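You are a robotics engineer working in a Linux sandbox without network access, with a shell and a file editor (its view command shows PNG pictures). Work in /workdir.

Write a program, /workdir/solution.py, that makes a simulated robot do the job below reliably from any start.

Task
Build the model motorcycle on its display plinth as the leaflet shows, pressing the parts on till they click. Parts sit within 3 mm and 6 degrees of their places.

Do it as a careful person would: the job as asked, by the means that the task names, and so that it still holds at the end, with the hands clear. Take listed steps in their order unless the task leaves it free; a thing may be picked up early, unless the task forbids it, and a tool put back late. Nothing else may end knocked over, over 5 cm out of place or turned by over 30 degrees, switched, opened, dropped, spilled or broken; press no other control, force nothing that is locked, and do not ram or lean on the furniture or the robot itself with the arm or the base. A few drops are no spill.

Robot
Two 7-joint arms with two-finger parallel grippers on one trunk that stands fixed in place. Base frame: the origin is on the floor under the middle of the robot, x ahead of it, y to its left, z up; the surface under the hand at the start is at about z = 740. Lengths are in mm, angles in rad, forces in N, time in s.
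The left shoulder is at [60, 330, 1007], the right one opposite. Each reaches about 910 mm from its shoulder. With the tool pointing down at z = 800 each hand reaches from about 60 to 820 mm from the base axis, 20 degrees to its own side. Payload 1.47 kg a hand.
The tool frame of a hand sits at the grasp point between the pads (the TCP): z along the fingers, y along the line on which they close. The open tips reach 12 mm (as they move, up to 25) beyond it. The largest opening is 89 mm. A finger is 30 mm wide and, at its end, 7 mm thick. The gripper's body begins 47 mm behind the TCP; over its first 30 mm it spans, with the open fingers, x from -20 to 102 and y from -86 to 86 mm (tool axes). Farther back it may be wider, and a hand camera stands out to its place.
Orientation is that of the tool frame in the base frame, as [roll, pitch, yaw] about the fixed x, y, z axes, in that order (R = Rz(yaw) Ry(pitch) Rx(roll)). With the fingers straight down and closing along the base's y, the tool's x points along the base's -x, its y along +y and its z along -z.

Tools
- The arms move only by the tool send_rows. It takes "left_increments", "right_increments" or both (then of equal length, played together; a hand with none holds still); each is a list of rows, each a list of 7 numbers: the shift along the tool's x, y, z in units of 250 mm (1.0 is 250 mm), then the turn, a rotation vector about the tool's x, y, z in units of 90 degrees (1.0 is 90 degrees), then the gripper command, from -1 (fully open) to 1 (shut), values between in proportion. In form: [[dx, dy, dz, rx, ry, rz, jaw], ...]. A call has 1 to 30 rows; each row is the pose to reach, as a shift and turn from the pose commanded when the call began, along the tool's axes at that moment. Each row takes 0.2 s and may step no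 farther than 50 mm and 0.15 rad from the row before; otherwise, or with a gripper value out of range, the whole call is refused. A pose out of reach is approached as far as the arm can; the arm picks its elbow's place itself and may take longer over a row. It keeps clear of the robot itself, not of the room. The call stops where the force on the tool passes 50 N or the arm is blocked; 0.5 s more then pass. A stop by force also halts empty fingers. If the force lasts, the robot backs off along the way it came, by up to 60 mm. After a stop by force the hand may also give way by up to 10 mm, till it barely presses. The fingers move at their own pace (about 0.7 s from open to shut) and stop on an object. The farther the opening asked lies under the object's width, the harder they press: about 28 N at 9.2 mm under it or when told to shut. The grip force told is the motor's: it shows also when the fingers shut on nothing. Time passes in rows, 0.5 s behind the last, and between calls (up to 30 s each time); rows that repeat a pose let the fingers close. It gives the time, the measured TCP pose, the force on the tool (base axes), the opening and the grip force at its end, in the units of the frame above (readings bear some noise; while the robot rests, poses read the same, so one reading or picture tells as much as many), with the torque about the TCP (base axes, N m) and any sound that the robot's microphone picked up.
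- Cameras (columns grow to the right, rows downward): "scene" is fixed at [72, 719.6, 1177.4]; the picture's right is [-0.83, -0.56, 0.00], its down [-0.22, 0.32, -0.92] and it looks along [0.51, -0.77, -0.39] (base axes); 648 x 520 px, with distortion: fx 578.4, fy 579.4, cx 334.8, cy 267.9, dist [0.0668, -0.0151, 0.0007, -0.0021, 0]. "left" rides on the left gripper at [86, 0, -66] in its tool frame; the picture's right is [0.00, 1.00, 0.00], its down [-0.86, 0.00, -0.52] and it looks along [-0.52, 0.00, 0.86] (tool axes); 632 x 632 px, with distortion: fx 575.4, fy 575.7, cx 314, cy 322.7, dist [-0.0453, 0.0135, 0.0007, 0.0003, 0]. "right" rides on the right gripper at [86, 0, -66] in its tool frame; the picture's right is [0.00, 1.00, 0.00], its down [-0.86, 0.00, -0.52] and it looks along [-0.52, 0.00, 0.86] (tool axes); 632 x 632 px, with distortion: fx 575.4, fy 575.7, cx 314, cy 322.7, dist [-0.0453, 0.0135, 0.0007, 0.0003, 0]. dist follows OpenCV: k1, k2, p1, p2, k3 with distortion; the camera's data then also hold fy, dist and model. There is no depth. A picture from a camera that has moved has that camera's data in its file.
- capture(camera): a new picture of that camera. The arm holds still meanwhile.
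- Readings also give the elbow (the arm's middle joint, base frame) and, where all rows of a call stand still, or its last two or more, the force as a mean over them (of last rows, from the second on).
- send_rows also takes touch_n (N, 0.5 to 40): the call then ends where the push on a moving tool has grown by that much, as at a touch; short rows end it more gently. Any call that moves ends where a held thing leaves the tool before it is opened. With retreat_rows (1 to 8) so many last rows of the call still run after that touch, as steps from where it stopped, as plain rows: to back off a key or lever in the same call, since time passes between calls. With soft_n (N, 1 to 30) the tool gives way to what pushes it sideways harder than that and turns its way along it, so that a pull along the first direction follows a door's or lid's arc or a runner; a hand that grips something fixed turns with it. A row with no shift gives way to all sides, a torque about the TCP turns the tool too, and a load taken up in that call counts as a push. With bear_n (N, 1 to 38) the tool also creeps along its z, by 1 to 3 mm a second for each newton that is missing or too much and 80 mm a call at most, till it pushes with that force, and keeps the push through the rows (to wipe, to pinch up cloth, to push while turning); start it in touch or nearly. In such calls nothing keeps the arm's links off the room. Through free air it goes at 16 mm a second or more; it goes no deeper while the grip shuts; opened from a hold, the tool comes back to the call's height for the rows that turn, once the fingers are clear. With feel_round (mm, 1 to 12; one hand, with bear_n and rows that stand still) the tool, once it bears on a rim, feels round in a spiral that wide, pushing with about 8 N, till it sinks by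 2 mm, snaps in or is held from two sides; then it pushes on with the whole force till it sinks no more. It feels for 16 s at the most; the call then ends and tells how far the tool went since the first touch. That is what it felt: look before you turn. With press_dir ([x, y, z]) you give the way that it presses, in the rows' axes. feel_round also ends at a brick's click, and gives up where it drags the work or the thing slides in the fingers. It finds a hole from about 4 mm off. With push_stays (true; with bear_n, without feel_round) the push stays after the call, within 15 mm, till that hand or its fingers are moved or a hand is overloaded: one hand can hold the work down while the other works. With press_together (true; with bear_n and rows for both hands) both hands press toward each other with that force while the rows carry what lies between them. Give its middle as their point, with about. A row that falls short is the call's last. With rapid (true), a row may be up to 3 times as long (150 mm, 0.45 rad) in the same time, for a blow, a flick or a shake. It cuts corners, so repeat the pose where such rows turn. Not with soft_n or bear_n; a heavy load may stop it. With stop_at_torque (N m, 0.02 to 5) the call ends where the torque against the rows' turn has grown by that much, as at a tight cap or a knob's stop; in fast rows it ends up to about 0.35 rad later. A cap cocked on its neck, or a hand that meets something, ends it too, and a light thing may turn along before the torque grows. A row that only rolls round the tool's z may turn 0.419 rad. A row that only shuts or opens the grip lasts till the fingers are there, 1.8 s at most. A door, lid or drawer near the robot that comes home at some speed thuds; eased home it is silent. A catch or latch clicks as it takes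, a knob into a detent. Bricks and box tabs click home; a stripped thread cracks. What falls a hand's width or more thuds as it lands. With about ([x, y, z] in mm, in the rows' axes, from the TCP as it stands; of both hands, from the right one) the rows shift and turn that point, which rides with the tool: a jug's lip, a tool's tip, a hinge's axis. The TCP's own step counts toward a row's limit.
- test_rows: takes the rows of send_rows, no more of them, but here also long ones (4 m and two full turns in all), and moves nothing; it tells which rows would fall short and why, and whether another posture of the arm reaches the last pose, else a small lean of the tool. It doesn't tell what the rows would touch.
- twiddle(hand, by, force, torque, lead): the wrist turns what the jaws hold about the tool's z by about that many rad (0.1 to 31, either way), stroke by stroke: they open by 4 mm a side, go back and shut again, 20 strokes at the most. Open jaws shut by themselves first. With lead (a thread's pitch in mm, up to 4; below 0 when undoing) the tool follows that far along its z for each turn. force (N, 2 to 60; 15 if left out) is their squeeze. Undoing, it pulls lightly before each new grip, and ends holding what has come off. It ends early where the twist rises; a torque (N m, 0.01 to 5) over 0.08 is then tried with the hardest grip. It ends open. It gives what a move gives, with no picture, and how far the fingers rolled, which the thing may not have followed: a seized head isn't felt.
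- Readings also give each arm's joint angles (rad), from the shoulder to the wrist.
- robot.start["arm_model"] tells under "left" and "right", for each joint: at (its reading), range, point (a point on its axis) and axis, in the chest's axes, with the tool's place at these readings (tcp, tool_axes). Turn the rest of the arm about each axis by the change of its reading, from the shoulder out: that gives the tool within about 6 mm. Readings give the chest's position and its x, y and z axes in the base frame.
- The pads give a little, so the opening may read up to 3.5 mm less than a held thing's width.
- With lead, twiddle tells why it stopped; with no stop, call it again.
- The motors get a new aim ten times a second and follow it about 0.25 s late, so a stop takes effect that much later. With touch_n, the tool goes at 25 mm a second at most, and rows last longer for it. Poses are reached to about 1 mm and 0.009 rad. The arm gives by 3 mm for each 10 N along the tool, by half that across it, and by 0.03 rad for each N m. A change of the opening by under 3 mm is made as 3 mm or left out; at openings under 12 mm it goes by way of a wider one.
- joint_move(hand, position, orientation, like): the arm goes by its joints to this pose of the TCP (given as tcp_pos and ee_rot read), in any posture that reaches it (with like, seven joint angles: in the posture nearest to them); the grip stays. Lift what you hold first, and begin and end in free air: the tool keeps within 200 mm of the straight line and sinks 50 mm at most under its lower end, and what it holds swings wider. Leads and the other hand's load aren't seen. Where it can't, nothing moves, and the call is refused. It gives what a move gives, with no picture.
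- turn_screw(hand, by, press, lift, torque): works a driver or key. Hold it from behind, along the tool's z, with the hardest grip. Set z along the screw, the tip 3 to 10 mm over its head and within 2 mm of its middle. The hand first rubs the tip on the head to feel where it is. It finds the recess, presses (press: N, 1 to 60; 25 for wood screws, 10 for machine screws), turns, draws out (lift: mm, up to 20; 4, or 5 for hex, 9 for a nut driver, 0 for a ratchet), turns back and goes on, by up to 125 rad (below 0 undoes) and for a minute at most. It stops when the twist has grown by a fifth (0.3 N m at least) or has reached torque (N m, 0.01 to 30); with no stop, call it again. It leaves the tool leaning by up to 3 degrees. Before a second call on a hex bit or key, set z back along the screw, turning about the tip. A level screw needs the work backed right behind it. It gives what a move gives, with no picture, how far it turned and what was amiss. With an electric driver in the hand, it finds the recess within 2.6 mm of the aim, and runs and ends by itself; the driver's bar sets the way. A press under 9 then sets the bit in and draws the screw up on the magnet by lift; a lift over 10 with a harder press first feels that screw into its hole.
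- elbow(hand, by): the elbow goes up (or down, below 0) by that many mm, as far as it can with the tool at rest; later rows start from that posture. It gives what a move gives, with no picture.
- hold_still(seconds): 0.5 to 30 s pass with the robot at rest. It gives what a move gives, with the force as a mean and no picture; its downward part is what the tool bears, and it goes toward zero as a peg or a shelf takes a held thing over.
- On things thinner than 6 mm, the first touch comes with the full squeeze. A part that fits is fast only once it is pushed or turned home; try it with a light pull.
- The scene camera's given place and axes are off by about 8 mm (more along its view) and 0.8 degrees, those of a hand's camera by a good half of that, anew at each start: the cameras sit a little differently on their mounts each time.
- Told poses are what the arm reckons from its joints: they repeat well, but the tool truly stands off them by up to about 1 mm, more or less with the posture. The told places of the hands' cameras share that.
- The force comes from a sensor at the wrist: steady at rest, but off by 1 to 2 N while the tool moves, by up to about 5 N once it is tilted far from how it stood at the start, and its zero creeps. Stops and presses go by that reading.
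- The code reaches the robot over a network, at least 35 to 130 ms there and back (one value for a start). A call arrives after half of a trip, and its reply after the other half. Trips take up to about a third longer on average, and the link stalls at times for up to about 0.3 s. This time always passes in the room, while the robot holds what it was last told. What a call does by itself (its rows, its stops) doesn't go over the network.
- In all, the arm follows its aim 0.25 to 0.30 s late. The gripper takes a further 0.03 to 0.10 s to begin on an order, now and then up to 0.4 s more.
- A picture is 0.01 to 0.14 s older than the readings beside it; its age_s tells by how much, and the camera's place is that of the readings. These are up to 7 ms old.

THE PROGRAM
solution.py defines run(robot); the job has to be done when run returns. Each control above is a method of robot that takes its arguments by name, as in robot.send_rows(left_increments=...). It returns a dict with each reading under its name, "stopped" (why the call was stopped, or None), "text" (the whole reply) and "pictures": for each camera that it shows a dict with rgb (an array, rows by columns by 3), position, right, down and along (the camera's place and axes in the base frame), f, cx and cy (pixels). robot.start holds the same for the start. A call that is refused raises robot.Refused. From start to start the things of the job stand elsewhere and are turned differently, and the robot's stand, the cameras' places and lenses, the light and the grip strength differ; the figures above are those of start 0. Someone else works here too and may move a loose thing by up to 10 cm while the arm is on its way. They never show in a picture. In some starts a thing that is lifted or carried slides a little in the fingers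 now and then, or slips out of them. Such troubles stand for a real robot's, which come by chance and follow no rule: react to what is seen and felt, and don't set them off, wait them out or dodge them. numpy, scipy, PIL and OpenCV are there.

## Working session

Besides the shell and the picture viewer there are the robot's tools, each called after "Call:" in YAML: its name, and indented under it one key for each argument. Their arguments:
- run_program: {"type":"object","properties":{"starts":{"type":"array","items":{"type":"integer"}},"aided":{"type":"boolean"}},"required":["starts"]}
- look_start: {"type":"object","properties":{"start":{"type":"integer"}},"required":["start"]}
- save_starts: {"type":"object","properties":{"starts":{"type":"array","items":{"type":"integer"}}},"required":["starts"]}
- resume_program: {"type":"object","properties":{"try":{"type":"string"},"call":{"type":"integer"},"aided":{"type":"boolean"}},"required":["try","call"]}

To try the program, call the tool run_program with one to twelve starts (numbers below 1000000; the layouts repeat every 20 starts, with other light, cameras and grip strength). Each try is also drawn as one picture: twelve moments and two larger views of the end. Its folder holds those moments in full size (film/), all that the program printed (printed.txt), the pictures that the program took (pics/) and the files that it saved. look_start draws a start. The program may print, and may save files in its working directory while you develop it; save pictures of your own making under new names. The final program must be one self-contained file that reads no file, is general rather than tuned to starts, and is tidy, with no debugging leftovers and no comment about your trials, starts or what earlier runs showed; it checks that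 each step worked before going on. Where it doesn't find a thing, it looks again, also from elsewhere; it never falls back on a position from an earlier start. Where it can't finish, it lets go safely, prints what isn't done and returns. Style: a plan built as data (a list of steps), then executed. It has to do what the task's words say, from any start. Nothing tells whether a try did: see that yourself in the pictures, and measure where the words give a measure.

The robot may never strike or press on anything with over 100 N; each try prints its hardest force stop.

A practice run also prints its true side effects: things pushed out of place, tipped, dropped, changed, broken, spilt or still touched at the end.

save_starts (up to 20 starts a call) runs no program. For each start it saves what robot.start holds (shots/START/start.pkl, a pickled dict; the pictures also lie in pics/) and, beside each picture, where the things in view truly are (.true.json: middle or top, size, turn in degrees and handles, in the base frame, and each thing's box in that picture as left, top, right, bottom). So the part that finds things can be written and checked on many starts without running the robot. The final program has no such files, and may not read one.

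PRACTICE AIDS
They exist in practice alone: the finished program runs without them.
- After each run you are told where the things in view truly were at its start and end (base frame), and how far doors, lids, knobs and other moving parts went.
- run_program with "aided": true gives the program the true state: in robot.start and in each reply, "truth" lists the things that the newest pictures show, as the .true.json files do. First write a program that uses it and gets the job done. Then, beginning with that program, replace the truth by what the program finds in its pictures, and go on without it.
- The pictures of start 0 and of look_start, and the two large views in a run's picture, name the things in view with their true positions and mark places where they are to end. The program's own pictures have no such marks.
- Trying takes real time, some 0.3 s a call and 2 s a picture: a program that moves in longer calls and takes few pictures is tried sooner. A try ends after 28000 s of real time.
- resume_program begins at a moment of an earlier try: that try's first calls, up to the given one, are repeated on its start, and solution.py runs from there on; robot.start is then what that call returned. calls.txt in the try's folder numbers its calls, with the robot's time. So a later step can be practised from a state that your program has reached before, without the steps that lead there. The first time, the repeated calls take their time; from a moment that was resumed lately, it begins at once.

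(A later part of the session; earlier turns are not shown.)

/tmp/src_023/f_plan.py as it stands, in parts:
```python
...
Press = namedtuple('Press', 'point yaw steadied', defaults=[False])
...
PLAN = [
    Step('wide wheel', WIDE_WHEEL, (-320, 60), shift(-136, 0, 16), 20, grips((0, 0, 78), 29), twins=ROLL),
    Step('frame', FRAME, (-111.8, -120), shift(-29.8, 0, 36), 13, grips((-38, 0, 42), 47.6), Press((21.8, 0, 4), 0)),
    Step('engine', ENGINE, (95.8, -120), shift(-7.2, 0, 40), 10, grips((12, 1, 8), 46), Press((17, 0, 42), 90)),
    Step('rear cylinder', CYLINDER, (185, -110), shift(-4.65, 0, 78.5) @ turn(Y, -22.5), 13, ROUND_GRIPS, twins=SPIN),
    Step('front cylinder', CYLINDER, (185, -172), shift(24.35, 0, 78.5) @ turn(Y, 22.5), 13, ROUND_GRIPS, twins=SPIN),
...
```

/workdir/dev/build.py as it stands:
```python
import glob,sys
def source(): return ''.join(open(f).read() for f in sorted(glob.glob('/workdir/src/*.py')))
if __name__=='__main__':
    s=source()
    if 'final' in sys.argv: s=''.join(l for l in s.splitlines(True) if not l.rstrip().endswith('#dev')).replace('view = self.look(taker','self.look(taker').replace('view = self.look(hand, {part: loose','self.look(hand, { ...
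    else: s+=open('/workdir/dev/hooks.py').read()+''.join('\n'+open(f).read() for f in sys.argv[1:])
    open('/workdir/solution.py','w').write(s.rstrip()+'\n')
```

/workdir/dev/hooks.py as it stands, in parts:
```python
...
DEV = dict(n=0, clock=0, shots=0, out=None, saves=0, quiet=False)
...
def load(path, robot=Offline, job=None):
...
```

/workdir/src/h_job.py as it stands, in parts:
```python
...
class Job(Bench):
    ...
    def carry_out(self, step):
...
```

```bash
cd /workdir; cat dev/hooks.py dev/x1.py dev/v.py dev/ev.sh dev/trace.py dev/lib.py
```

```text
# ---- development hooks
import os, sys, time, pickle, resource, copy
np.set_printoptions(precision=2, suppress=True, linewidth=200)
DEV = dict(n=0, clock=0, shots=0, out=None, saves=0, quiet=False)
def tw(T): return np.round(to_twist(T) * [1, 1, 1, 57.296, 57.296, 57.296], 2)
def log(*a):
    if DEV['out'] is None: DEV['out'] = open('log.txt', 'w')
    a = [round(float(x), 2) if isinstance(x, (float, np.floating)) else x for x in a]
    print(f"{DEV['n']} {DEV['clock']:.0f}s", *[str(x).replace('np.float64', '') for x in a], file=DEV['out'], flush=True)
def overlay(scene, view, zoom=1, box=None, g=0.6, hot=()):
    im = ((view.rgb[..., ::-1] / 255.) ** g * 255).astype(np.uint8)
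    x0, y0, x1, y1 = box or (0, 0, *view.size)
    A = np.array([[zoom, 0, (0.5 - x0) * zoom - 0.5], [0, zoom, (0.5 - y0) * zoom - 0.5]])
    im = cv2.warpAffine(im, A, (int((x1 - x0) * zoom), int((y1 - y0) * zoom)), flags=cv2.INTER_CUBIC)
    shown = scene.in_view(view); covers = scene.covers(view, shown)
    for th, T in shown.items():
        uv = view.edges(th.shape, T, covers, max(1.5, 4 / zoom))[1]
        for u in uv @ A[:, :2].T + A[:, 2]: cv2.circle(im, (int(round(u[0])), int(round(u[1]))), 0 if zoom < 1.4 else 1, (0, 0, 255) if th.hand or th in hot else (0, 255, 0), -1)
    return im
class Spy:
    def __init__(s, robot): s.r = robot; s.start = robot.start; s.Refused = robot.Refused
    def __getattr__(s, k):
        f = getattr(s.r, k)
        def call(**kw):
            r = f(**kw); DEV['n'] += 1; DEV['clock'] = r.get('clock', DEV['clock'])
            if k == 'test_rows':
                if 'fall short' in r['text']: log('   short', list(kw)[0][:5], len(list(kw.values())[0]), r['text'].replace('\n', ' ')[:330])
                return r
            odd = {a: (b[:230] if isinstance(b, str) else b) for a, b in r.items() if not a.startswith(('left_', 'right_', 'chest', 'stopped in', 'stops so far')) and a not in ('text', 'clock', 'pictures', 'truth', 'taken') and b is not None and 'joints allow' not in a}
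            if 'changed by as much' in odd.get('stopped', ''): odd['stopped'] = 'touch'
            if odd and odd != {'stopped': 'touch'}: log('   call', k, {a: b for a, b in kw.items() if 'incr' not in a and a != 'press_dir'}, odd)
            return r
        return call
def snapshot(job, views=()):
    def keep(v):
        d = {k: x for k, x in v.__dict__.items() if k not in ('smooth', 'rgb', 'hand')}
        return dict(d, side=v.hand.side, jpg=cv2.imencode('.jpg', np.ascontiguousarray(v.rgb[..., ::-1]), [1, 97, cv2.IMWRITE_JPEG_SAMPLING_FACTOR, cv2.IMWRITE_JPEG_SAMPLING_FACTOR_444])[1])
    start = job.link.robot.start
    return dict(n=DEV['n'], hands=[dict({k: v for k, v in h.__dict__.items() if k not in ('link', 'other')}, load=h.load and h.load.name) for h in job.hands],
        plinth=job.scene.plinth.pose, views=[keep(v) for v in views], sounds=job.link.sounds,
        parts={k: {a: (b.side if a == 'hand' and b else bool(b) if a == 'base' else b) for a, b in p.__dict__.items() if a != 'shape'} for k, p in job.parts.items()},
        start=dict(start, pictures={k: dict(p, rgb=np.zeros((8, 8, 3), np.uint8)) for k, p in start['pictures'].items()}),
        reply={k: v for k, v in job.link.reply.items() if k != 'pictures'})
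def save(job, tag, views=()):
    if DEV['quiet']: return
    DEV['saves'] += 1; name = f"s{DEV['saves']:03d}_{tag.replace(' ', '_')}.pkl"; pickle.dump(snapshot(job, views), open(name, 'wb'))
    if len(views) != 1: log('== saved', name, 'cpu', round(time.process_time()), 'MB', resource.getrusage(0).ru_maxrss // 1024)
def shot(job, view, tag, hot=()): save(job, 'v ' + tag, [view])
class Offline:
    start = None; Refused = Exception
def load(path, robot=Offline, job=None):
    st = pickle.load(open(path, 'rb')); spy = Spy(robot); spy.start = st['start']; DEV['n'] = st['n']
    job = job or Job(spy); job.link.reply = st['reply']; job.link.sounds = st['sounds']; job.link.robot = spy
    for h, d in zip(job.hands, st['hands']): h.__dict__.update(d); h.load = job.parts.get(h.load)
    job.scene.plinth.pose = st['plinth']
    for k, d in st['parts'].items():
        p = job.parts[k]; p.__dict__.update(d); p.base = job.scene.plinth if p.base else None
        if p.hand: p.hand = job.hands[p.hand == 'right']
    views = []
    for d in st['views']:
        v = View(dict(st['start']['pictures'][d['side']], rgb=cv2.imdecode(d['jpg'], 1)[..., ::-1])); v.__dict__.update(d); v.hand = job.hands[d['side'] == 'right']; views.append(v)
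    return job, views
def truth(job, cam='right'):
    r = job.link.robot.r.capture(camera=cam)
    print({t['name']: t.get('centre', t.get('middle')) for t in r['truth'] if any(w in t['name'] for w in ('lamp', 'fork', 'backb', 'cyl', 'frame'))})
def run(robot):
    job,_=load('/workdir/runs/024_start52/s097_v_lamp_after.pkl',robot)
    DEV['out']=sys.stdout; DEV['quiet']=True
    step=next(s for s in PLAN if s.name=='lamp'); job.parts['lamp'].pose=step.seat
    truth(job)
    log(job.poke(step._replace(press=Press((-3,0,41.5),90,True))))
    truth(job)
from lib import *
def find(run,k):
    return glob.glob(f'/workdir/runs/{run}/s{int(k):03d}_*.pkl')[0]
def show(items,zoom=1,box=None,cols=2,raw=False):
    ims=[]; job=None
    for run,k,*which in items:
        job,views=load(find(run,k),job=job)
        for i,v in enumerate(views):
            if which and i not in which: continue
            im=overlay(job.scene,v,zoom,box); cv2.putText(im,f'{run[4:]} {os.path.basename(find(run,k))[1:-4]}',(4,14),0,0.45,(0,255,255),1); ims.append(im)
    vis.mosaic(ims,cols)
if __name__=='__main__':
    a=sys.argv[1:]; zoom=float(os.environ.get('Z',1)); box=eval(os.environ.get('B','None')); items=[]
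    for x in a:
        if '_' in x: run=x
        else: items.append((run,*map(int,x.split(','))))
    show(items,zoom,box,int(os.environ.get('C',2)))
def crop(job,v,part,size=320,pad=1.15,lines=True):
    T=job.scene.in_view(v).get(part)
    if T is None: return None
    uv=v.project(apply(T,part.shape.vertices)); c=(uv.min(0)+uv.max(0))/2; r=np.ptp(uv,axis=0).max()/2*pad
    if not v.inside(c): return None
    box=(c[0]-r,c[1]-r,c[0]+r,c[1]+r)
    if lines: return overlay(job.scene,v,size/(2*r),box)
    th=job.scene.things; job.scene.things=[]; im=overlay(job.scene,v,size/(2*r),box); job.scene.things=th; return im
def rect(job,v,part,o,u,w,ur,wr,k=10,g=0.6,tick=5):
    """rectified picture of the plane through o with axes u (right), w (up) in the part's frame"""
    T=job.scene.in_view(v)[part]; a=np.arange(ur[0],ur[1],1/k); b=np.arange(wr[1],wr[0],-1/k)
    P=np.asarray(o,float)+a[None,:,None]*np.asarray(u,float)+b[:,None,None]*np.asarray(w,float)
    im=cv2.remap(((v.rgb[...,::-1]/255.)**g*255).astype(np.uint8),v.project(apply(T,P)).astype(np.float32),None,cv2.INTER_CUBIC)
    for x in range(int(np.ceil(ur[0]/tick))*tick,int(ur[1]),tick):
        c=int((x-ur[0])*k); cv2.line(im,(c,0),(c,8),(0,0,255)); cv2.putText(im,str(x),(c-8,20),0,0.35,(0,0,255))
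        for y in range(int(np.ceil(wr[0]/tick))*tick,int(wr[1]),tick): cv2.circle(im,(c,int((wr[1]-y)*k)),1,(0,0,255),-1)
    for y in range(int(np.ceil(wr[0]/tick))*tick,int(wr[1]),tick):
        c=int((wr[1]-y)*k); cv2.putText(im,str(y),(1,c+4),0,0.35,(0,0,255))
    return im
def row(ims):
    h=max(i.shape[0] for i in ims); return np.hstack([np.pad(i,((0,h-i.shape[0]),(0,4),(0,0))) for i in ims])
def sheet(*rows):
    rows=[row(r) for r in rows]; w=max(r.shape[1] for r in rows); cv2.imwrite('/tmp/a.png',np.vstack([np.pad(r,((0,4),(0,w-r.shape[1]),(0,0))) for r in rows]))
J=[None]
def get(run,k,name,i=0):
    J[0],vs=load(find(run,k),job=J[0]); return J[0],vs[i],J[0].parts[name]
#!/bin/bash
# notable events of runs
for d in "$@"; do echo "=== $d"; grep -a "TROUBLE\|swing\|handover\|recognise\|slid?\|pop\|offered\|call .*stopped\|thud\|NOTE\|put down\|END" $d/log.txt | grep -av "slid? [0-9.]* \(1\.0\|0\.9\)" | cut -c1-${W:-190} | head -${N:-30}; done
from v import *
run,name=sys.argv[1:3]; out=[]
for f in sorted(glob.glob(f'../runs/{run}/s*_v_*.pkl')):
    if int(os.path.basename(f)[1:4])<int(sys.argv[3]): continue
    J[0],(v,)=load(f,job=J[0]); job=J[0]; p=job.parts[name]
    job.scene.fit([v],{},FINE[-1:],doubt=np.zeros(6),only=[p])
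    if p.seen>10: out.append(f'{os.path.basename(f)[1:-4]} {p.score:.2f}/{p.seen}')
print('; '.join(out))
import sys,glob,time,pickle,os,json; sys.path.insert(0,'/workdir/dev')
for _f in sorted(glob.glob('/workdir/src/*.py'))+['/workdir/dev/hooks.py']: exec(compile(open(_f).read(),_f,'exec'))
import vis
DEV['out']=sys.stdout; DEV['quiet']=True
STEP={s.name:s for s in PLAN}
class Fake:
    Refused=KeyError
    def __init__(s,n): s.start=pickle.load(open(f'/workdir/shots/{n}/start.pkl','rb'))
def truth(n):
    T={}
    for f in glob.glob(f'/workdir/shots/{n}/pics/*.true.json'):
        d=json.load(open(f)); d=d if isinstance(d,list) else d.get('things',d)
        for t in d: T[t['name']]=t
    return T
def true_site(n):
    f=truth(n%20)['main frame']; return shift(*f['centre'][:2],746)@turn(Z,f['yaw'])@shift(111.8,123,0)
```

```bash
cd /workdir/dev; python build.py; cd ..; awk '$1>=470 && $1<=600' runs/024_start52/log.txt | grep -av "short" | cut -c1-210; ls runs/024_start52 | head -150 | tail -90 | tr '\n' ' '
```

```text
471 614s slid? 7.98 1.0 0.67 [ 0.27  0.42 -0.08  0.71 -0.66 -0.08]
471 614s inhand [ 0.22  0.49 -0.03  0.39 -0.39 -0.11] 0.68 plinth [ 0.42  1.1  -0.16] 0.0
472 614s slid? 8.16 0.98 0.67 [ 0.16  0.03 -0.05  0.31 -0.26  0.03]
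472 614s inhand [ 0.2   0.07 -0.05  0.2  -0.2   0.03] 0.68 plinth [ 0.42  1.1  -0.16] 0.0
472 614s handover right cost 180.0 46 [-43.06 -74.53 282.43 -83.6  104.48 -25.28] [  11.69  -72.86  279.43    3.94 -133.86  -25.84]
479 630s offered [ 1.28  0.81 -0.66  0.56 -0.13 -0.15] 0.9
481 631s offered [-0.06  0.03 -0.34  0.01  0.24 -0.06] 0.85
484 636s grasped 45.5 46 27.1 [ 0.07 -0.29 -0.93  0.01 -0.25  0.04]
495 643s swing left [ 73.42   0.96 208.87   0.25 149.77  -0.12] False
507 643s swing left [ 73.42   0.96 208.87   0.25 149.77  -0.12] False
519 643s swing left [ 73.42   0.96 208.87   0.25 149.77  -0.12] True
524 656s inhand [ 0.01 -0.28 -0.62 -0.22  0.09  0.08] 0.76 plinth [ 0.02  1.08 -0.25] 0.89
524 656s at [ 0.3  -0.12 90.63  0.02 -0.03  0.11]
526 658s slid? 8.86 0.76 0.62 [-12.29   1.82  12.82  -0.37   6.08  -0.63]
526 658s inhand [ 0.25 -0.06 -0.23 -0.05 -0.12 -0.08] 0.71 plinth [-0.12  1.13 -0.38] 0.0
526 658s at [-0.15  0.65 13.88  0.17 -0.16  0.3 ]
527 661s height [-0.11  0.86 11.51  0.07  0.35 -0.16] [0. 0. 0.]
528 662s height [ 0.12  0.53 10.37  0.17  0.07 -0.1 ] [ 0.38 -0.23  0.4 ]
528 662s    push 9 [ 0.38 -0.23  0.4 ] 0.0
529 663s    push 9 [0.54 0.46 5.  ] 0.2
530 664s    push 9 [0.78 0.94 7.3 ] 0.2
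530 664s height [ 0.92 -0.35 10.64 -0.03 -0.45 -0.1 ] [0.78 0.94 7.3 ]
530 664s height [ 0.92 -0.35 10.64 -0.03 -0.45 -0.1 ] [0.78 0.94 7.3 ]
530 664s height [ 0.92 -0.35 10.64 -0.03 -0.45 -0.1 ] [0.78 0.94 7.3 ]
530 664s height [ 0.92 -0.35 10.64 -0.03 -0.45 -0.1 ] [0.78 0.94 7.3 ]
531 666s TROUBLE the fork missed its pegs
532 667s ##### fork 2
535 668s slid? 2.29 5.88 0.75 [ 6.83 -0.    1.45  0.34 -0.39  0.1 ]
535 668s inhand [ 6.93  0.09  1.45  0.34 -0.39  0.1 ] 0.75 plinth [-0.79  0.49 -0.01] 0.9
535 668s at [-3.9  -0.04 88.47 -0.09 -0.45 -0.59]
537 672s slid? 10.61 1.01 0.78 [ 0.23  0.03 -0.25  0.   -0.05 -0.01]
537 672s inhand [ 0.13  0.03 -0.13  0.   -0.   -0.01] 0.79 plinth [-1.29  0.68 -0.35] 0.0
537 672s at [-0.59  1.03 13.08  0.13  0.05  0.38]
538 675s height [-1.    1.16 12.03  0.13  0.1   0.38] [0. 0. 0.]
539 676s height [ 0.23  0.09  0.74  0.13  0.22 -0.08] [-0.26  0.52  1.1 ]
539 676s height [ 0.23  0.09  0.74  0.13  0.22 -0.08] [-0.26  0.52  1.1 ]
539 676s height [ 0.23  0.09  0.74  0.13  0.22 -0.08] [-0.26  0.52  1.1 ]
539 676s height [ 0.23  0.09  0.74  0.13  0.22 -0.08] [-0.26  0.52  1.1 ]
539 676s height [ 0.23  0.09  0.74  0.13  0.22 -0.08] [-0.26  0.52  1.1 ]
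539 676s height [ 0.23  0.09  0.74  0.13  0.22 -0.08] [-0.26  0.52  1.1 ]
539 676s    push 0 [-0.26  0.52  1.1 ] 0.0
542 679s after [-0.48  0.44  0.94  0.22  0.26 -0.23] 0.8 plinth [-1.37  0.58 -0.31]
550 692s touch [-0.16 -0.46 -1.26 -0.39  0.05  0.39]
556 700s touch [ 0.44  0.15  0.27  0.01  0.21 -0.19]
557 702s steady [-4.18  1.42 25.19]
557 702s    push 45 [0.01 0.1  0.1 ] 0.0
558 703s    push 45 [0.01 0.1  5.7 ] 0.2
559 704s    push 45 [-1.08  0.29 12.7 ] 0.7
560 705s    push 45 [-2.48  0.31 17.1 ] 1.0
561 706s    call send_rows {} {'heard': 'snap'}
561 706s    push 45 [-1.14 -0.41 21.7 ] 1.2
563 709s == saved s092_fork.pkl cpu 132 MB 269
563 709s ##### lamp 0
568 718s laid right cost 0.0 [-0.11 -0.11  0.02  0.01  0.02 -0.42] 0.63
571 722s grasped 27.6 28 28.0 [ 0.39 -0.19 -0.22  0.03 -0.41 -0.12]
573 724s slid? 4.44 1.08 0.67 [ 0.7  -0.11 -0.17  0.05 -0.11  2.88]
573 724s inhand [ 0.41  0.05  0.08 -0.2   0.1   0.2 ] 0.65 plinth [-1.37  0.58 -0.31] 0.0
576 727s inhand [ 0.11 -0.09 -0.09 -0.19  0.08  0.15] 0.83 plinth [-1.44  0.16  0.11] 0.92
576 727s at [-0.02 -0.52 43.81  0.55  0.24 -0.77]
578 729s inhand [ 0.04 -0.04 -0.06 -0.12  0.05  0.11] 0.83 plinth [-1.5   0.15  0.13] 0.92
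578 729s at [-0.86  0.43 15.98  0.13 -0.37  0.22]
579 730s height [ 0.38 -0.76  8.53 -0.05  0.15 -0.35] [0. 0. 0.]
580 731s height [-0.11  0.39  4.15  0.01  0.26  0.1 ] [ 0.11  0.09 -0.1 ]
580 731s    push 9 [ 0.11  0.09 -0.1 ] 0.0
581 732s    push 9 [-0.29  0.22  2.3 ] 3.5
582 734s    push 9 [-0.48  0.33  7.  ] 3.7
582 734s height [0.35 0.03 0.45 0.24 0.26 0.11] [-0.48  0.33  7.  ]
582 734s height [0.35 0.03 0.45 0.24 0.26 0.11] [-0.48  0.33  7.  ]
582 734s height [0.35 0.03 0.45 0.24 0.26 0.11] [-0.48  0.33  7.  ]
582 734s height [0.35 0.03 0.45 0.24 0.26 0.11] [-0.48  0.33  7.  ]
582 734s    push 0 [-0.48  0.33  7.  ] 0.0
583 734s    push 0 [-0.19  0.21  3.  ] -0.2
586 737s after [-0.12 -0.37  1.03 -0.73  0.47  0.06] 0.8 plinth [-1.57  0.19  0.13]
592 746s touch [ 0.28  0.29 -0.25  0.32  0.37 -0.09]
598 754s touch [ 0.28  0.09  0.16 -0.39  0.17 -0.16]
599 756s steady [-4.74  0.67 24.89]
599 756s    push 45 [-0.03 -0.3   0.2 ] 0.0
600 757s    push 45 [0.11 0.18 5.6 ] 0.5
s034_v_front_cylinder_laid.pkl s035_v_front_cylinder.pkl s036_v_front_cylinder.pkl s037_v_front_cylinder.pkl s038_v_front_cylinder_after.pkl s039_front_cylinder.pkl s040_v_exhaust_laid.pkl s041_v_exhaust.pkl s042_v_exhaust.pkl s043_v_exhaust.pkl s044_v_exhaust_after.pkl s045_exhaust.pkl s046_v_backbone_laid.pkl s047_v_backbone.pkl s048_v_backbone.pkl s049_v_backbone.pkl s050_v_backbone_after.pkl s051_backbone.pkl s052_v_fender_laid.pkl s053_v_fender.pkl s054_v_fender.pkl s055_v_fender.pkl s056_v_fender_after.pkl s057_fender.pkl s058_v_saddle_laid.pkl s059_v_saddle.pkl s060_v_saddle.pkl s061_v_saddle.pkl s062_v_saddle_after.pkl s063_saddle.pkl s064_v_tank_laid.pkl s065_v_tank.pkl s066_v_tank.pkl s067_v_tank.pkl s068_v_tank_after.pkl s069_tank.pkl s070_v_narrow_wheel_laid.pkl s071_v_narrow_wheel.pkl s072_v_narrow_wheel.pkl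 s073_v_narrow_wheel.pkl s074_v_narrow_wheel_after.pkl s075_narrow_wheel.pkl s076_v_fork_laid.pkl s077_v_fork.pkl s078_v_fork.pkl s079_locate_fork.pkl s080_close_fork.pkl s081_v_found_fork.pkl s082_v_fork_laid.pkl s083_v_fork.pkl s084_v_fork.pkl s085_v_fork_offered.pkl s086_v_fork_offered.pkl s087_v_fork.pkl s088_v_fork.pkl s089_v_fork.pkl s090_v_fork.pkl s091_v_fork_after.pkl s092_fork.pkl s093_v_lamp_laid.pkl s094_v_lamp.pkl s095_v_lamp.pkl s096_v_lamp.pkl s097_v_lamp_after.pkl s098_lamp.pkl s099_v_handlebar_laid.pkl s100_v_handlebar.pkl s101_v_handlebar.pkl s102_v_handlebar.pkl s103_v_handlebar_after.pkl s104_handlebar.pkl s105_v_right_pannier_laid.pkl s106_v_right_pannier.pkl s107_v_right_pannier.pkl s108_v_right_pannier.pkl s109_v_right_pannier_after.pkl s110_right_pannier.pkl s111_v_left_pannier_laid.pkl s112_v_left_pannier.pkl s113_v_left_pannier.pkl s114_v_left_pannier.pkl s115_v_left_pannier_after.pkl s116_left_pannier.pkl s117_v_pillion_pad_laid.pkl s118_v_pillion_pad.pkl s119_v_pillion_pad.pkl s120_v_pillion_pad.pkl s121_v_pillion_pad_after.pkl s122_pillion_pad.pkl solution.py 
```

```bash
cd /workdir/dev; python trace.py 024_start52 'front cylinder' 38; cat ../src/a_geom.py
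```

```text
038_v_front_cylinder_after 0.76/248; 042_v_exhaust 0.76/281; 043_v_exhaust 0.69/404; 044_v_exhaust_after 0.75/432; 048_v_backbone 0.88/270; 049_v_backbone 0.86/236; 050_v_backbone_after 0.88/204; 066_v_tank 0.67/42; 085_v_fork_offered 0.95/227; 086_v_fork_offered 0.98/321; 101_v_handlebar 0.35/14; 103_v_handlebar_after 0.50/27
import re
from collections import Counter, namedtuple
from contextlib import suppress
from functools import lru_cache
from itertools import product

import cv2
import numpy as np
from scipy.spatial import ConvexHull
from scipy.spatial.transform import Rotation

# ---------------------------------------------------------------- poses (4 x 4, mm)

X, Y, Z = np.eye(3)


def pose(R=np.eye(3), p=(0, 0, 0)):
    T = np.eye(4)
    T[:3, :3], T[:3, 3] = R, p
    return T


def shift(x, y=None, z=None):
    return pose(p=x if y is None else (x, y, z))


def turn(axis, degrees):
    return pose(Rotation.from_rotvec(np.asarray(axis, float) * np.radians(degrees)).as_matrix())


def inv(T):
    return pose(T[:3, :3].T, -T[:3, :3].T @ T[:3, 3])


def apply(T, points):
    return np.asarray(points, float) @ T[:3, :3].T + T[:3, 3]


def from_twist(v):
    return pose(Rotation.from_rotvec(v[3:]).as_matrix(), v[:3])


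def to_twist(T):
    return np.r_[T[:3, 3], Rotation.from_matrix(T[:3, :3]).as_rotvec()]


def apart(A, B):
    """Distance (mm) and angle (degrees) between two poses."""
    v = to_twist(inv(A) @ B)
    return np.linalg.norm(v[:3]), np.degrees(np.linalg.norm(v[3:]))


def near(A, B, distance, degrees):
    return bool(np.all(np.less(apart(A, B), (distance, degrees))))


def line(A, B, step=40, extra=0):
    """Evenly spaced poses from A (left out) to B: z swings the short way, the rest (and extra degrees) is a roll about it."""
    axis = np.cross(A[:3, 2], B[:3, 2])
    swing = np.degrees(np.arctan2(np.linalg.norm(axis), A[:3, 2] @ B[:3, 2]))
    roll = np.degrees(to_twist(inv(turn(unit(axis), swing) @ A) @ B)[5]) + extra
    n = int(np.ceil(max(1, apart(A, B)[0] / step, np.hypot(swing, roll) / 8)))
    return [pose((turn(unit(axis), t * swing) @ A @ turn(Z, t * roll))[:3, :3], (A + t * (B - A))[:3, 3])
            for t in np.linspace(0, 1, n + 1)[1:]]


def about(point, T):
    return shift(point) @ T @ inv(shift(point))


def slant(T):
    """How far (degrees) the z axis is from pointing straight down."""
    return np.degrees(np.arccos(np.clip(-T[..., 2, 2], -1, 1)))


def unit(v):
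    v = np.asarray(v, float)
    return v / np.maximum(np.linalg.norm(v, axis=-1, keepdims=True), 1e-12)


def facing(z, x=None):
    """A frame with the given z axis, its x axis as near as can be to the given one."""
    z = unit(z)
    if x is None or np.linalg.norm(np.cross(z, x)) < 1e-3:
        x = X if abs(z[0]) < 0.9 else Y
    y = unit(np.cross(z, x))
    return pose(np.c_[np.cross(y, z), y, z])


DOWN = facing(-Z, -X)


# ---------------------------------------------------------------- solids: lists of (paint, corners of a convex body)

def hull(paint, points):
    return [(paint, np.array(points, float))]


def outline(x0, x1, y0, y1, r):
    """Corners of a rectangle that is rounded with radius r."""
    if not r:
        return [(x0, y0), (x1, y0), (x1, y1), (x0, y1)]
    centres = [(x1 - r, y1 - r), (x0 + r, y1 - r), (x0 + r, y0 + r), (x1 - r, y0 + r)]
    return [(x + r * np.cos(a), y + r * np.sin(a)) for k, (x, y) in enumerate(centres)
            for a in np.radians(90 * k + np.array([0, 30, 60, 90]))]


def box(paint, x0, x1, y0, y1, z0, z1, r=0):
    return hull(paint, [(x, y, z) for x, y in outline(x0, x1, y0, y1, r) for z in (z0, z1)])


def slab(paint, x0, x1, half, z0, z1, r=0):
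    return box(paint, x0, x1, -half, half, z0, z1, r)


def cushion(paint, x0, x1, half, z0, z1, r, top, foot):
    """A slab whose upper and lower edges are rounded as well."""
    levels = [(z0, foot), (z0 + 0.3 * foot, 0.3 * foot), (z0 + foot, 0)]
    levels += [(z1 - top * (1 - np.sin(a)), top * (1 - np.cos(a))) for a in np.radians([0, 30, 60, 90])]
    return hull(paint, [(x, y, z) for z, d in levels
                        for x, y in outline(x0 + d, x1 - d, d - half, half - d, max(r - d, 0.3))])


def lathe(paint, base, axis, profile, n=16):
    """A round body; profile lists (distance along the axis, radius)."""
    w = unit(axis)
    u = unit(np.cross(w, Y if abs(w[1]) < 0.9 else Z))
    a = np.arange(n) * 2 * np.pi / n
    ring = np.outer(np.cos(a), u) + np.outer(np.sin(a), np.cross(w, u))
    return hull(paint, np.vstack([np.asarray(base) + h * w + r * ring for h, r in profile]))


def tube(paint, r, *path):
    path = np.array(path, float)
    return [s for a, b in zip(path, path[1:])
            for s in lathe(paint, a, b - a, [(0, r), (np.linalg.norm(b - a), r)], 12)]


def peg(paint, base, r, h, axis=Z):
    return lathe(paint, base, axis, [(0, r), (h - 1.1 * r, r), (h, 0.45 * r)], 12)


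def disc(paint, z0, z1, r):
    return lathe(paint, (0, 0, 0), Z, [(z0, r), (z1, r)], 24)


def hole(x, y, z, r):
    return lathe('hole', (x, y, z), Z, [(-0.02, r), (0.02, r)], 12)


def prism(paint, y0, y1, *section):
    return hull(paint, [(x, y, z) for x, z in section for y in (y0, y1)])


def arch(paint, x, z, first, last, section, n):
    """A mudguard round the axis at x, z between two angles; section lists (half width, radius)."""
    a = np.radians(np.linspace(first, last, n + 1))
    return [s for ends in zip(a, a[1:]) for s in
            hull(paint, [(x + r * np.cos(t), k * y, z + r * np.sin(t)) for t in ends for y, r in section for k in (1, -1)])]


def moved(solids, T):
    return [(paint, apply(T, points)) for paint, points in solids]


def pair(solids):
    return solids + [(paint, points * [1, -1, 1]) for paint, points in solids]


def ends(solids):
    return solids + [(paint, points * [-1, 1, 1]) for paint, points in solids]


class Shape:
    """A rigid union of convex solids, with points along the edges that a camera may see."""

    def __init__(self, solids):
        self.paints = [paint for paint, _ in solids]
        self.corners = [points for _, points in solids]
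        self.planes, rows, first = [], [], 0
        for k, points in enumerate(self.corners):
            exact = ConvexHull(points)
            self.planes.append(np.unique(np.round(exact.equations, 4), axis=0))
            for f, (corners, others) in enumerate(zip(exact.simplices, exact.neighbors)):
                for c, g in enumerate(others):
                    n, m = exact.equations[f, :3], exact.equations[g, :3]
                    if g > f and n @ m < 0.9999:
                        i, j = np.delete(corners, c)
                        rows.append((k, first + i, first + j, *n, *m))
            first += len(points)
        rows = np.array(rows)
        self.vertices = V = np.vstack(self.corners)
        self.centres = np.array([(c.min(0) + c.max(0)) / 2 for c in self.corners])
        self.radii = np.array([np.linalg.norm(c - m, axis=1).max() for c, m in zip(self.corners, self.centres)])
        self.low, self.high = V.min(0), V.max(0)
        self.middle = (self.low + self.high) / 2
        self.radius = np.linalg.norm(V - self.middle, axis=1).max()
        i, j = rows[:, 1].astype(int), rows[:, 2].astype(int)
        length = np.linalg.norm(V[j] - V[i], axis=1)
        count = np.ceil(length / max(0.8, self.radius / 200)).astype(int)
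        edge = np.repeat(np.arange(len(rows)), count)
        t = (np.concatenate([np.arange(c) for c in count]) + 0.5) / count[edge]
        points = V[i[edge]] + t[:, None] * (V[j] - V[i])[edge]
        solid = rows[edge, 0].astype(int)
        keep = np.ones(len(points), bool)
        paints = np.array(self.paints)[solid]
        for k, planes in enumerate(self.planes):
            near = np.nonzero((np.linalg.norm(points - self.centres[k], axis=1) < self.radii[k] + 1) & (solid != k))[0]
            depth = (points[near] @ planes[:, :3].T + planes[:, 3]).max(1)
            keep[near[depth < np.where(paints[near] == self.paints[k], 0.1, -0.2)]] = False
        edge = edge[keep]
        self.points, self.paint, self.solid = points[keep], paints[keep], solid[keep]
        self.blend = i[edge], j[edge], t[keep]  #dev
        self.cloud = np.vstack([V, self.points])
        self.cloud = self.cloud[np.unique(np.round(self.cloud / 2), axis=0, return_index=True)[1]]
        self.step = (length / count)[edge]
        self.tangent = unit(V[j] - V[i])[edge]
        self.face, self.other_face = rows[edge, 3:6], rows[edge, 6:9]
        self.crease = (self.face * self.other_face).sum(1) < 0.45

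    def hides(self, eye, points):
        """Which points lie behind this shape as seen from the eye (all in the shape's frame)."""
        hidden = np.zeros(len(points), bool)
        rays = points - eye
        reach = np.linalg.norm(rays, axis=1)
        rays = rays / reach[:, None]
        to = self.centres - eye
        along = rays @ to.T
        close = ((to ** 2).sum(1) - along ** 2 < self.radii ** 2) & (along - self.radii < reach[:, None])
        for k in np.nonzero(close.any(0))[0]:
            some = np.nonzero(close[:, k] & ~hidden)[0]
            planes = self.planes[k]
            a = planes[:, :3] @ eye + planes[:, 3] + 0.15
            b = points[some] @ planes[:, :3].T + planes[:, 3] + 0.15
            t = a / np.where(np.abs(a - b) < 1e-9, 1e-9, a - b)
            enter = np.where(a > 0, np.where(b < 0, t, 2), 0).max(1)
            leave = np.where((a <= 0) & (b > 0), t, 1).min(1)
            hidden[some[enter < leave]] = True
        return hidden

    def clearance(self, points, within=30):
        """Roughly how far each point (in the shape's frame) lies outside the shape; below 0 inside."""
        gap = np.full(len(points), float(within))
        close = np.linalg.norm(points[:, None] - self.centres, axis=2) < self.radii + within
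        for k in np.nonzero(close.any(0))[0]:
            some, planes = np.nonzero(close[:, k])[0], self.planes[k]
            gap[some] = np.minimum(gap[some], (points[some] @ planes[:, :3].T + planes[:, 3]).max(1))
        return gap

    def rests(self, twins):
        """The turns in which the shape can lie on a flat top; twins are those that leave it the same."""
        outer = ConvexHull(self.vertices)
        volumes = [ConvexHull(corners).volume for corners in self.corners]
        spokes = self.vertices[outer.vertices] - np.average([corners.mean(0) for corners in self.corners], 0, volumes)
        downs = []
        for down in sorted(outer.equations[:, :3], key=lambda down: (spokes @ down).max()):
            rocked = unit(apply(facing(down), [(0.1 * np.cos(a), 0.1 * np.sin(a), 1) for a in np.arange(12) * np.pi / 6]))
            if ((spokes @ down).max() < (spokes @ rocked.T).max(0).min() + 0.15
                    and all(twin[:3, :3] @ down @ other < 0.97 for other in downs for twin in twins)):
                downs.append(down)
        return [DOWN @ inv(facing(down)) for down in downs]

    def depths(self, frame, axis):
        """Where lines along the frame's y, through a square grid over its z and x, enter and leave the shape."""
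        near, far = np.full((2, len(axis), len(axis)), [[[999]], [[-999]]], np.float32)
        for planes, corners in zip(self.planes, self.corners):
            x, _, z = apply(inv(frame), corners).T
            cells = np.ix_((axis >= z.min()) & (axis <= z.max()), (axis >= x.min()) & (axis <= x.max()))
            a, b, c, d = (planes @ frame).T
            b = np.where(np.abs(b) < 1e-6, 1e-6, b)
            y = -(a * axis[cells[1]][..., None] + c * axis[cells[0]][..., None] + d) / b
            enter, leave = y[..., b < 0].max(-1), y[..., b > 0].min(-1)
            near[cells] = np.minimum(near[cells], np.where(enter < leave, enter, 999))
            far[cells] = np.maximum(far[cells], np.where(enter < leave, leave, -999))
        return near, far


def gap(some, others, within=15):
    """The least distance between two lists of (shape, pose); below 0 where they overlap."""
    least = within
    for a, A in some:
        for b, B in others:
            if np.linalg.norm(apply(A, a.middle) - apply(B, b.middle)) < a.radius + b.radius + within:
                for body, points in ((a, apply(inv(A) @ B, b.cloud)), (b, apply(inv(B) @ A, a.cloud))):
                    points = points[((points > body.low - within) & (points < body.high + within)).all(1)]
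                    if len(points):
                        least = min(least, body.clearance(points, within).min())
    return least
```

```bash
cd /workdir/runs/024_start52; ls | grep -v "^s[0-9]"; ls film; sed -n 478,535p calls.txt | cut -c1-200; tail -3 calls.txt
```

```text
calls.txt
film
film.png
log.txt
pics
printed.txt
solution.py
00_0s.png
01_36s.png
02_75s.png
03_113s.png
04_165s.png
05_233s.png
06_360s.png
07_495s.png
08_663s.png
09_776s.png
10_907s.png
11_1043s.png
478 629.5 s send_rows
479 629.7 s capture
480 631.2 s send_rows
481 631.3 s capture
482 632.6 s send_rows
483 634.4 s send_rows
484 635.9 s send_rows
485 637.1 s send_rows
486 638.5 s send_rows
487 640.1 s send_rows
488 640.2 s test_rows
489 642.7 s send_rows
490 642.9 s test_rows
491 643.0 s test_rows
492 643.2 s test_rows
493 643.3 s test_rows
494 643.4 s test_rows
495 643.5 s test_rows
496 643.7 s test_rows
497 643.8 s test_rows
498 644.0 s test_rows
499 644.1 s test_rows
500 644.2 s test_rows
501 644.4 s test_rows
502 644.5 s test_rows
503 644.6 s test_rows
504 644.8 s test_rows
505 644.9 s test_rows
506 645.0 s test_rows
507 645.2 s test_rows
508 645.4 s test_rows
509 645.5 s test_rows
510 645.6 s test_rows
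511 645.8 s test_rows
512 645.9 s test_rows
513 646.0 s test_rows
514 646.1 s test_rows
515 646.2 s test_rows
516 646.4 s test_rows
517 646.5 s test_rows
518 646.6 s test_rows
519 646.8 s test_rows
520 648.0 s send_rows
521 652.1 s joint_move
522 652.3 s test_rows
523 656.2 s send_rows
524 656.3 s capture
525 658.4 s send_rows
526 658.5 s capture
527 661.2 s send_rows
528 662.4 s send_rows
529 663.4 s send_rows
530 664.5 s send_rows
531 665.7 s send_rows
532 667.1 s send_rows
533 667.3 s test_rows
534 668.5 s send_rows
535 668.6 s capture
831 1039.4 s capture
832 1039.9 s test_rows
833 1042.8 s send_rows
```

```bash
cd /workdir/dev; python - <<'E'
import cv2,numpy as np
ims=[cv2.imread(f'../runs/024_start52/film/{n}.png') for n in ('07_495s','08_663s','09_776s')]
print(ims[0].shape)
cv2.imwrite('/tmp/a.png',np.hstack(ims))
E
```

```text
(400, 640, 3)
```

View /tmp/a.png

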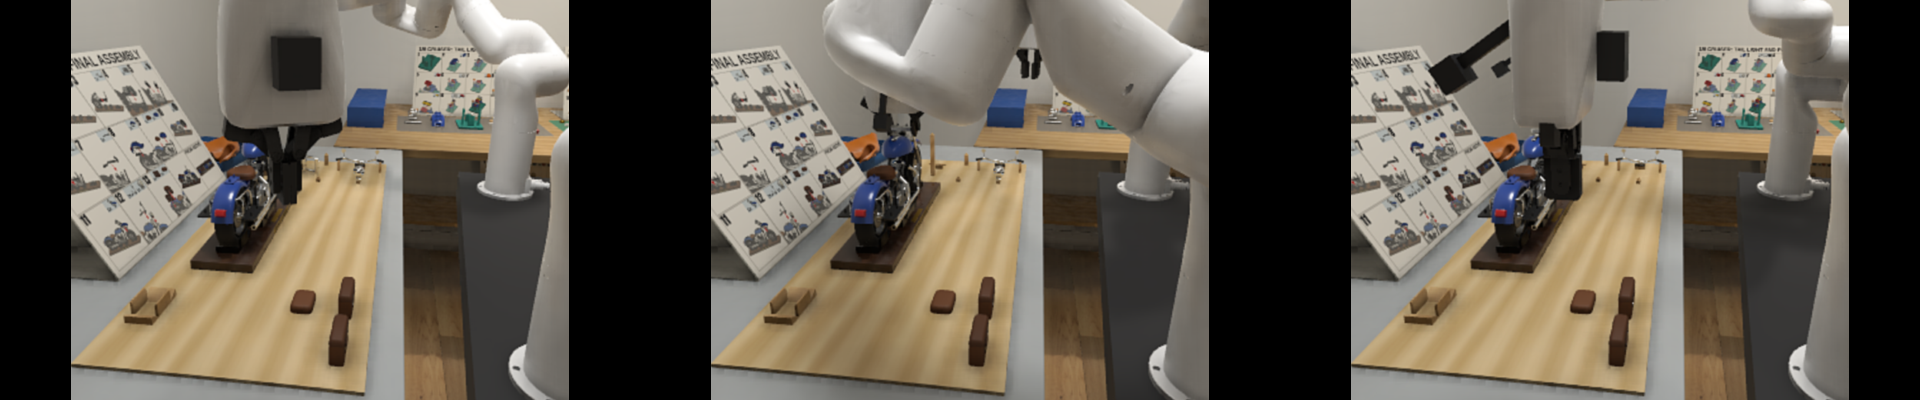

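```bash
cd /workdir/dev; cat > x2.py <<'E'
def run(robot):
    for cam in ('scene','left','right'):
        r = robot.capture(camera=cam)
        print(cam,[(t['name'], t.get('centre', t.get('middle'))) for t in r['truth'] if any(w in t['name'] for w in ('cyl', 'engine', 'frame'))])
E
python build.py x2.py
```

```text
(no output)
```

Call:
resume_program:
  try: "024_start52"
  call: 531
  aided: true

```text
start 52: the program ran to its end; ended at 666 s after 3 calls; force stops 0; side effects: bike fork is still touched; picture: runs/026_start52/film.png
truly, at the start (base frame, mm): wide wheel middle [603.0, 315.0, 799.0], turned -85.0 degrees; narrow wheel middle [657.0, -323.0, 799.0], turned -85.0 degrees; finned cylinder middle [476.0, -203.0, 765.0], turned -85.0 degrees; finned cylinder middle [414.0, -208.0, 765.0], turned -85.0 degrees; pillion pad middle [397.0, 257.0, 752.0], turned -85.0 degrees; leather pannier middle [326.0, 346.0, 764.0], turned -85.0 degrees; leather pannier middle [334.0, 252.0, 764.0], turned -85.0 degrees; main frame middle [438.0, 92.0, 796.0], turned -85.0 degrees; engine block middle [460.0, -114.0, 771.0], turned -85.0 degrees; twin exhaust middle [357.0, 64.0, 778.0], turned -85.0 degrees; frame backbone middle [514.0, -353.0, 785.0], turned -85.0 degrees; rear fender middle [488.0, 309.0, 776.0], turned -85.0 degrees; painted tank middle [373.0, -110.0, 760.0], turned -85.0 degrees; rider saddle middle [388.0, 356.0, 752.0], turned -85.0 degrees; front fork middle [588.0, -364.0, 774.0], turned -71.0 degrees; round headlamp middle [409.0, -294.0, 771.0], turned -85.0 degrees
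truly, at the end (base frame, mm): wide wheel middle [558.0, 126.0, 815.0], turned -85.0 degrees; narrow wheel middle [582.0, -146.0, 815.0], turned -85.0 degrees; finned cylinder middle [569.0, 3.0, 843.0], turned -38.0 degrees; finned cylinder middle [573.0, -42.0, 843.0], turned -70.0 degrees; pillion pad middle [397.0, 257.0, 752.0], turned -85.0 degrees; leather pannier middle [326.0, 346.0, 764.0], turned -85.0 degrees; leather pannier middle [334.0, 251.0, 764.0], turned -85.0 degrees; main frame middle [564.0, 20.0, 832.0], turned -85.0 degrees; engine block middle [570.0, -1.0, 812.0], turned -85.0 degrees; twin exhaust middle [537.0, 30.0, 818.0], turned -85.0 degrees; frame backbone middle [571.0, -20.0, 886.0], turned -85.0 degrees; rear fender middle [558.0, 124.0, 853.0], turned -85.0 degrees; painted tank middle [572.0, -31.0, 898.0], turned -85.0 degrees; rider saddle middle [564.0, 56.0, 871.0], turned -85.0 degrees; front fork middle [579.0, -129.0, 886.0], turned -86.0 degrees; round headlamp middle [409.0, -294.0, 771.0], turned -85.0 degrees
scene [('finned cylinder', [569.0, 3.0, 843.0]), ('finned cylinder', [573.0, -42.0, 843.0]), ('main frame', [564.0, 20.0, 832.0]), ('engine block', [570.0, -1.0, 812.0]), ('frame backbone', [571.0, -20.0, 886.0])]
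left [('finned cylinder', [569.0, 3.0, 843.0]), ('finned cylinder', [573.0, -42.0, 843.0]), ('main frame', [564.0, 20.0, 832.0]), ('engine block', [570.0, -1.0, 812.0]), ('frame backbone', [571.0, -20.0, 886.0])]
right [('finned cylinder', [569.0, 3.0, 843.0]), ('finned cylinder', [573.0, -42.0, 843.0]), ('main frame', [564.0, 20.0, 832.0]), ('engine block', [570.0, -1.0, 812.0]), ('frame backbone', [571.0, -20.0, 886.0])]
```

```bash
cd /workdir/dev; cat > x2.py <<'E'
class Watch:
    def __init__(s, robot): s.r = robot; s.start = robot.start; s.Refused = robot.Refused; s.last=None
    def __getattr__(s, k):
        def call(**kw):
            r = getattr(s.r, k)(**kw)
            if k=='send_rows':
                t=s.r.capture(camera='scene')['truth']
                now=[(a['name'][:6], a.get('centre', a.get('middle')), a.get('yaw')) for a in t if any(w in a['name'] for w in ('cyl', 'engine'))]
                if now!=s.last: print('TRUTH',now)
                s.last=now
            return r
        return call
def run(robot):
    job,_=load('/workdir/runs/024_start52/s091_v_fork_after.pkl',Watch(robot))
    DEV['out']=sys.stdout; DEV['quiet']=True
    step=next(s for s in PLAN if s.name=='fork'); job.parts['fork'].pose=step.seat
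    job.carry_out(step)
    job.carry_out(next(s for s in PLAN if s.name=='lamp')._replace(press=Press((-3,0,41.5),90,True)))
E
python build.py x2.py
```

```text
(no output)
```

Call:
resume_program:
  try: "024_start52"
  call: 542
  aided: true

```text
start 52: the program ran to its end; ended at 771 s after 112 calls; force stops 0; side effects: none; picture: runs/027_start52/film.png
truly, at the start (base frame, mm): wide wheel middle [603.0, 315.0, 799.0], turned -85.0 degrees; narrow wheel middle [657.0, -323.0, 799.0], turned -85.0 degrees; finned cylinder middle [476.0, -203.0, 765.0], turned -85.0 degrees; finned cylinder middle [414.0, -208.0, 765.0], turned -85.0 degrees; pillion pad middle [397.0, 257.0, 752.0], turned -85.0 degrees; leather pannier middle [326.0, 346.0, 764.0], turned -85.0 degrees; leather pannier middle [334.0, 252.0, 764.0], turned -85.0 degrees; main frame middle [438.0, 92.0, 796.0], turned -85.0 degrees; engine block middle [460.0, -114.0, 771.0], turned -85.0 degrees; twin exhaust middle [357.0, 64.0, 778.0], turned -85.0 degrees; frame backbone middle [514.0, -353.0, 785.0], turned -85.0 degrees; rear fender middle [488.0, 309.0, 776.0], turned -85.0 degrees; painted tank middle [373.0, -110.0, 760.0], turned -85.0 degrees; rider saddle middle [388.0, 356.0, 752.0], turned -85.0 degrees; front fork middle [588.0, -364.0, 774.0], turned -71.0 degrees; round headlamp middle [409.0, -294.0, 771.0], turned -85.0 degrees
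truly, at the end (base frame, mm): wide wheel middle [558.0, 126.0, 815.0], turned -85.0 degrees; narrow wheel middle [582.0, -146.0, 815.0], turned -85.0 degrees; finned cylinder middle [569.0, 3.0, 843.0], turned -44.0 degrees; finned cylinder middle [572.0, -55.0, 842.0], turned -79.0 degrees; pillion pad middle [397.0, 257.0, 752.0], turned -85.0 degrees; leather pannier middle [326.0, 346.0, 764.0], turned -85.0 degrees; leather pannier middle [334.0, 251.0, 764.0], turned -85.0 degrees; main frame middle [564.0, 20.0, 832.0], turned -85.0 degrees; engine block middle [570.0, -2.0, 812.0], turned -85.0 degrees; twin exhaust middle [537.0, 30.0, 818.0], turned -85.0 degrees; frame backbone middle [571.0, -20.0, 886.0], turned -85.0 degrees; rear fender middle [558.0, 124.0, 853.0], turned -85.0 degrees; painted tank middle [572.0, -32.0, 898.0], turned -85.0 degrees; rider saddle middle [564.0, 56.0, 871.0], turned -85.0 degrees; front fork middle [581.0, -134.0, 865.0], turned -85.0 degrees; round headlamp middle [580.0, -122.0, 903.0], turned -86.0 degrees
send_rows {} {'heard': 'snap'}
561 708s    push 45 [-2.13 -0.22 22.  ] 1.8
568 720s laid right cost 0.0 [-0.06 -0.12  0.02 -0.01  0.   -0.07] 0.6
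571 725s grasped 27.6 28 28.1 [ 0.   -0.11 -0.33  0.02  0.01  0.37]
573 727s slid? 4.73 1.07 0.69 [ 0.61 -0.1  -0.2   1.   -0.23  2.76]
573 727s inhand [ 0.36  0.08  0.04 -0.04  0.08  0.07] 0.68 plinth [-1.37  0.58 -0.31] 0.0
576 730s slid? 3.87 1.81 0.87 [-0.32 -0.01 -1.22  8.99 -4.38 -1.68]
576 730s inhand [ 0.86  2.32 -0.99  8.99 -4.38 -1.68] 0.86 plinth [-1.47  0.01  0.18] 0.92
576 730s at [ 0.49 -4.31 43.38 -8.83 -4.5   1.37]
580 734s inhand [ 0.05 -0.01 -0.01 -0.03 -0.09  0.03] 0.8 plinth [-1.48  0.04  0.16] 0.93
580 734s at [-0.6  -0.21 16.04  0.08  0.04  0.13]
581 736s height [ 0.18  0.08  7.73 -0.04 -0.01  0.14] [0. 0. 0.]
TRUTH [('finned', [569.0, 3.0, 843.0], -44.0), ('finned', [572.0, -54.0, 842.0], -78.0), ('engine', [570.0, -1.0, 812.0], -85.0)]
582 737s height [ 0.08  0.52  0.72  0.01 -0.07 -0.32] [0.01 0.1  0.5 ]
582 737s height [ 0.08  0.52  0.72  0.01 -0.07 -0.32] [0.01 0.1  0.5 ]
582 737s height [ 0.08  0.52  0.72  0.01 -0.07 -0.32] [0.01 0.1  0.5 ]
582 737s height [ 0.08  0.52  0.72  0.01 -0.07 -0.32] [0.01 0.1  0.5 ]
582 737s height [ 0.08  0.52  0.72  0.01 -0.07 -0.32] [0.01 0.1  0.5 ]
582 737s    push 0 [0.01 0.1  0.5 ] 0.0
585 740s after [-0.02  0.63  1.19  0.78  0.18 -0.49] 0.83 plinth [-1.49  0.06  0.15]
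591 750s touch [ 0.43 -0.37 -0.2  -0.26  0.24 -0.15]
597 759s touch [ 0.23  0.23  0.54 -0.2  -0.   -0.13]
598 761s steady [-4.92 -0.22 25.38]
598 761s    push 45 [-0.13 -0.29  0.8 ] 0.0
599 762s    push 45 [-0.25 -0.5   5.8 ] 0.4
600 763s    push 45 [-1.03 -0.15 11.8 ] 0.9
TRUTH [('finned', [569.0, 3.0, 843.0], -44.0), ('finned', [572.0, -54.0, 841.0], -78.0), ('engine', [570.0, -1.0, 812.0], -85.0)]
601 764s    push 45 [-0.54 -0.31 17.4 ] 1.4
TRUTH [('finned', [569.0, 3.0, 843.0], -44.0), ('finned', [572.0, -54.0, 841.0], -79.0), ('engine', [570.0, -1.0, 812.0], -85.0)]
602 765s    push 45 [ 0.09  0.12 21.2 ] 2.1
TRUTH [('finned', [569.0, 3.0, 843.0], -44.0), ('finned', [572.0, -55.0, 841.0], -79.0), ('engine', [570.0, -1.0, 812.0], -85.0)]
603 766s    call send_rows {} {'heard': 'snap'}
603 766s    push 45 [-2.47  1.84 24.5 ] 3.1
TRUTH [('finned', [569.0, 3.0, 843.0], -44.0), ('finned', [572.0, -55.0, 842.0], -79.0), ('engine', [570.0, -1.0, 812.0], -85.0)]
TRUTH [('finned', [569.0, 3.0, 843.0], -44.0), ('finned', [572.0, -55.0, 842.0], -79.0), ('engine', [570.0, -2.0, 812.0], -85.0)]
```

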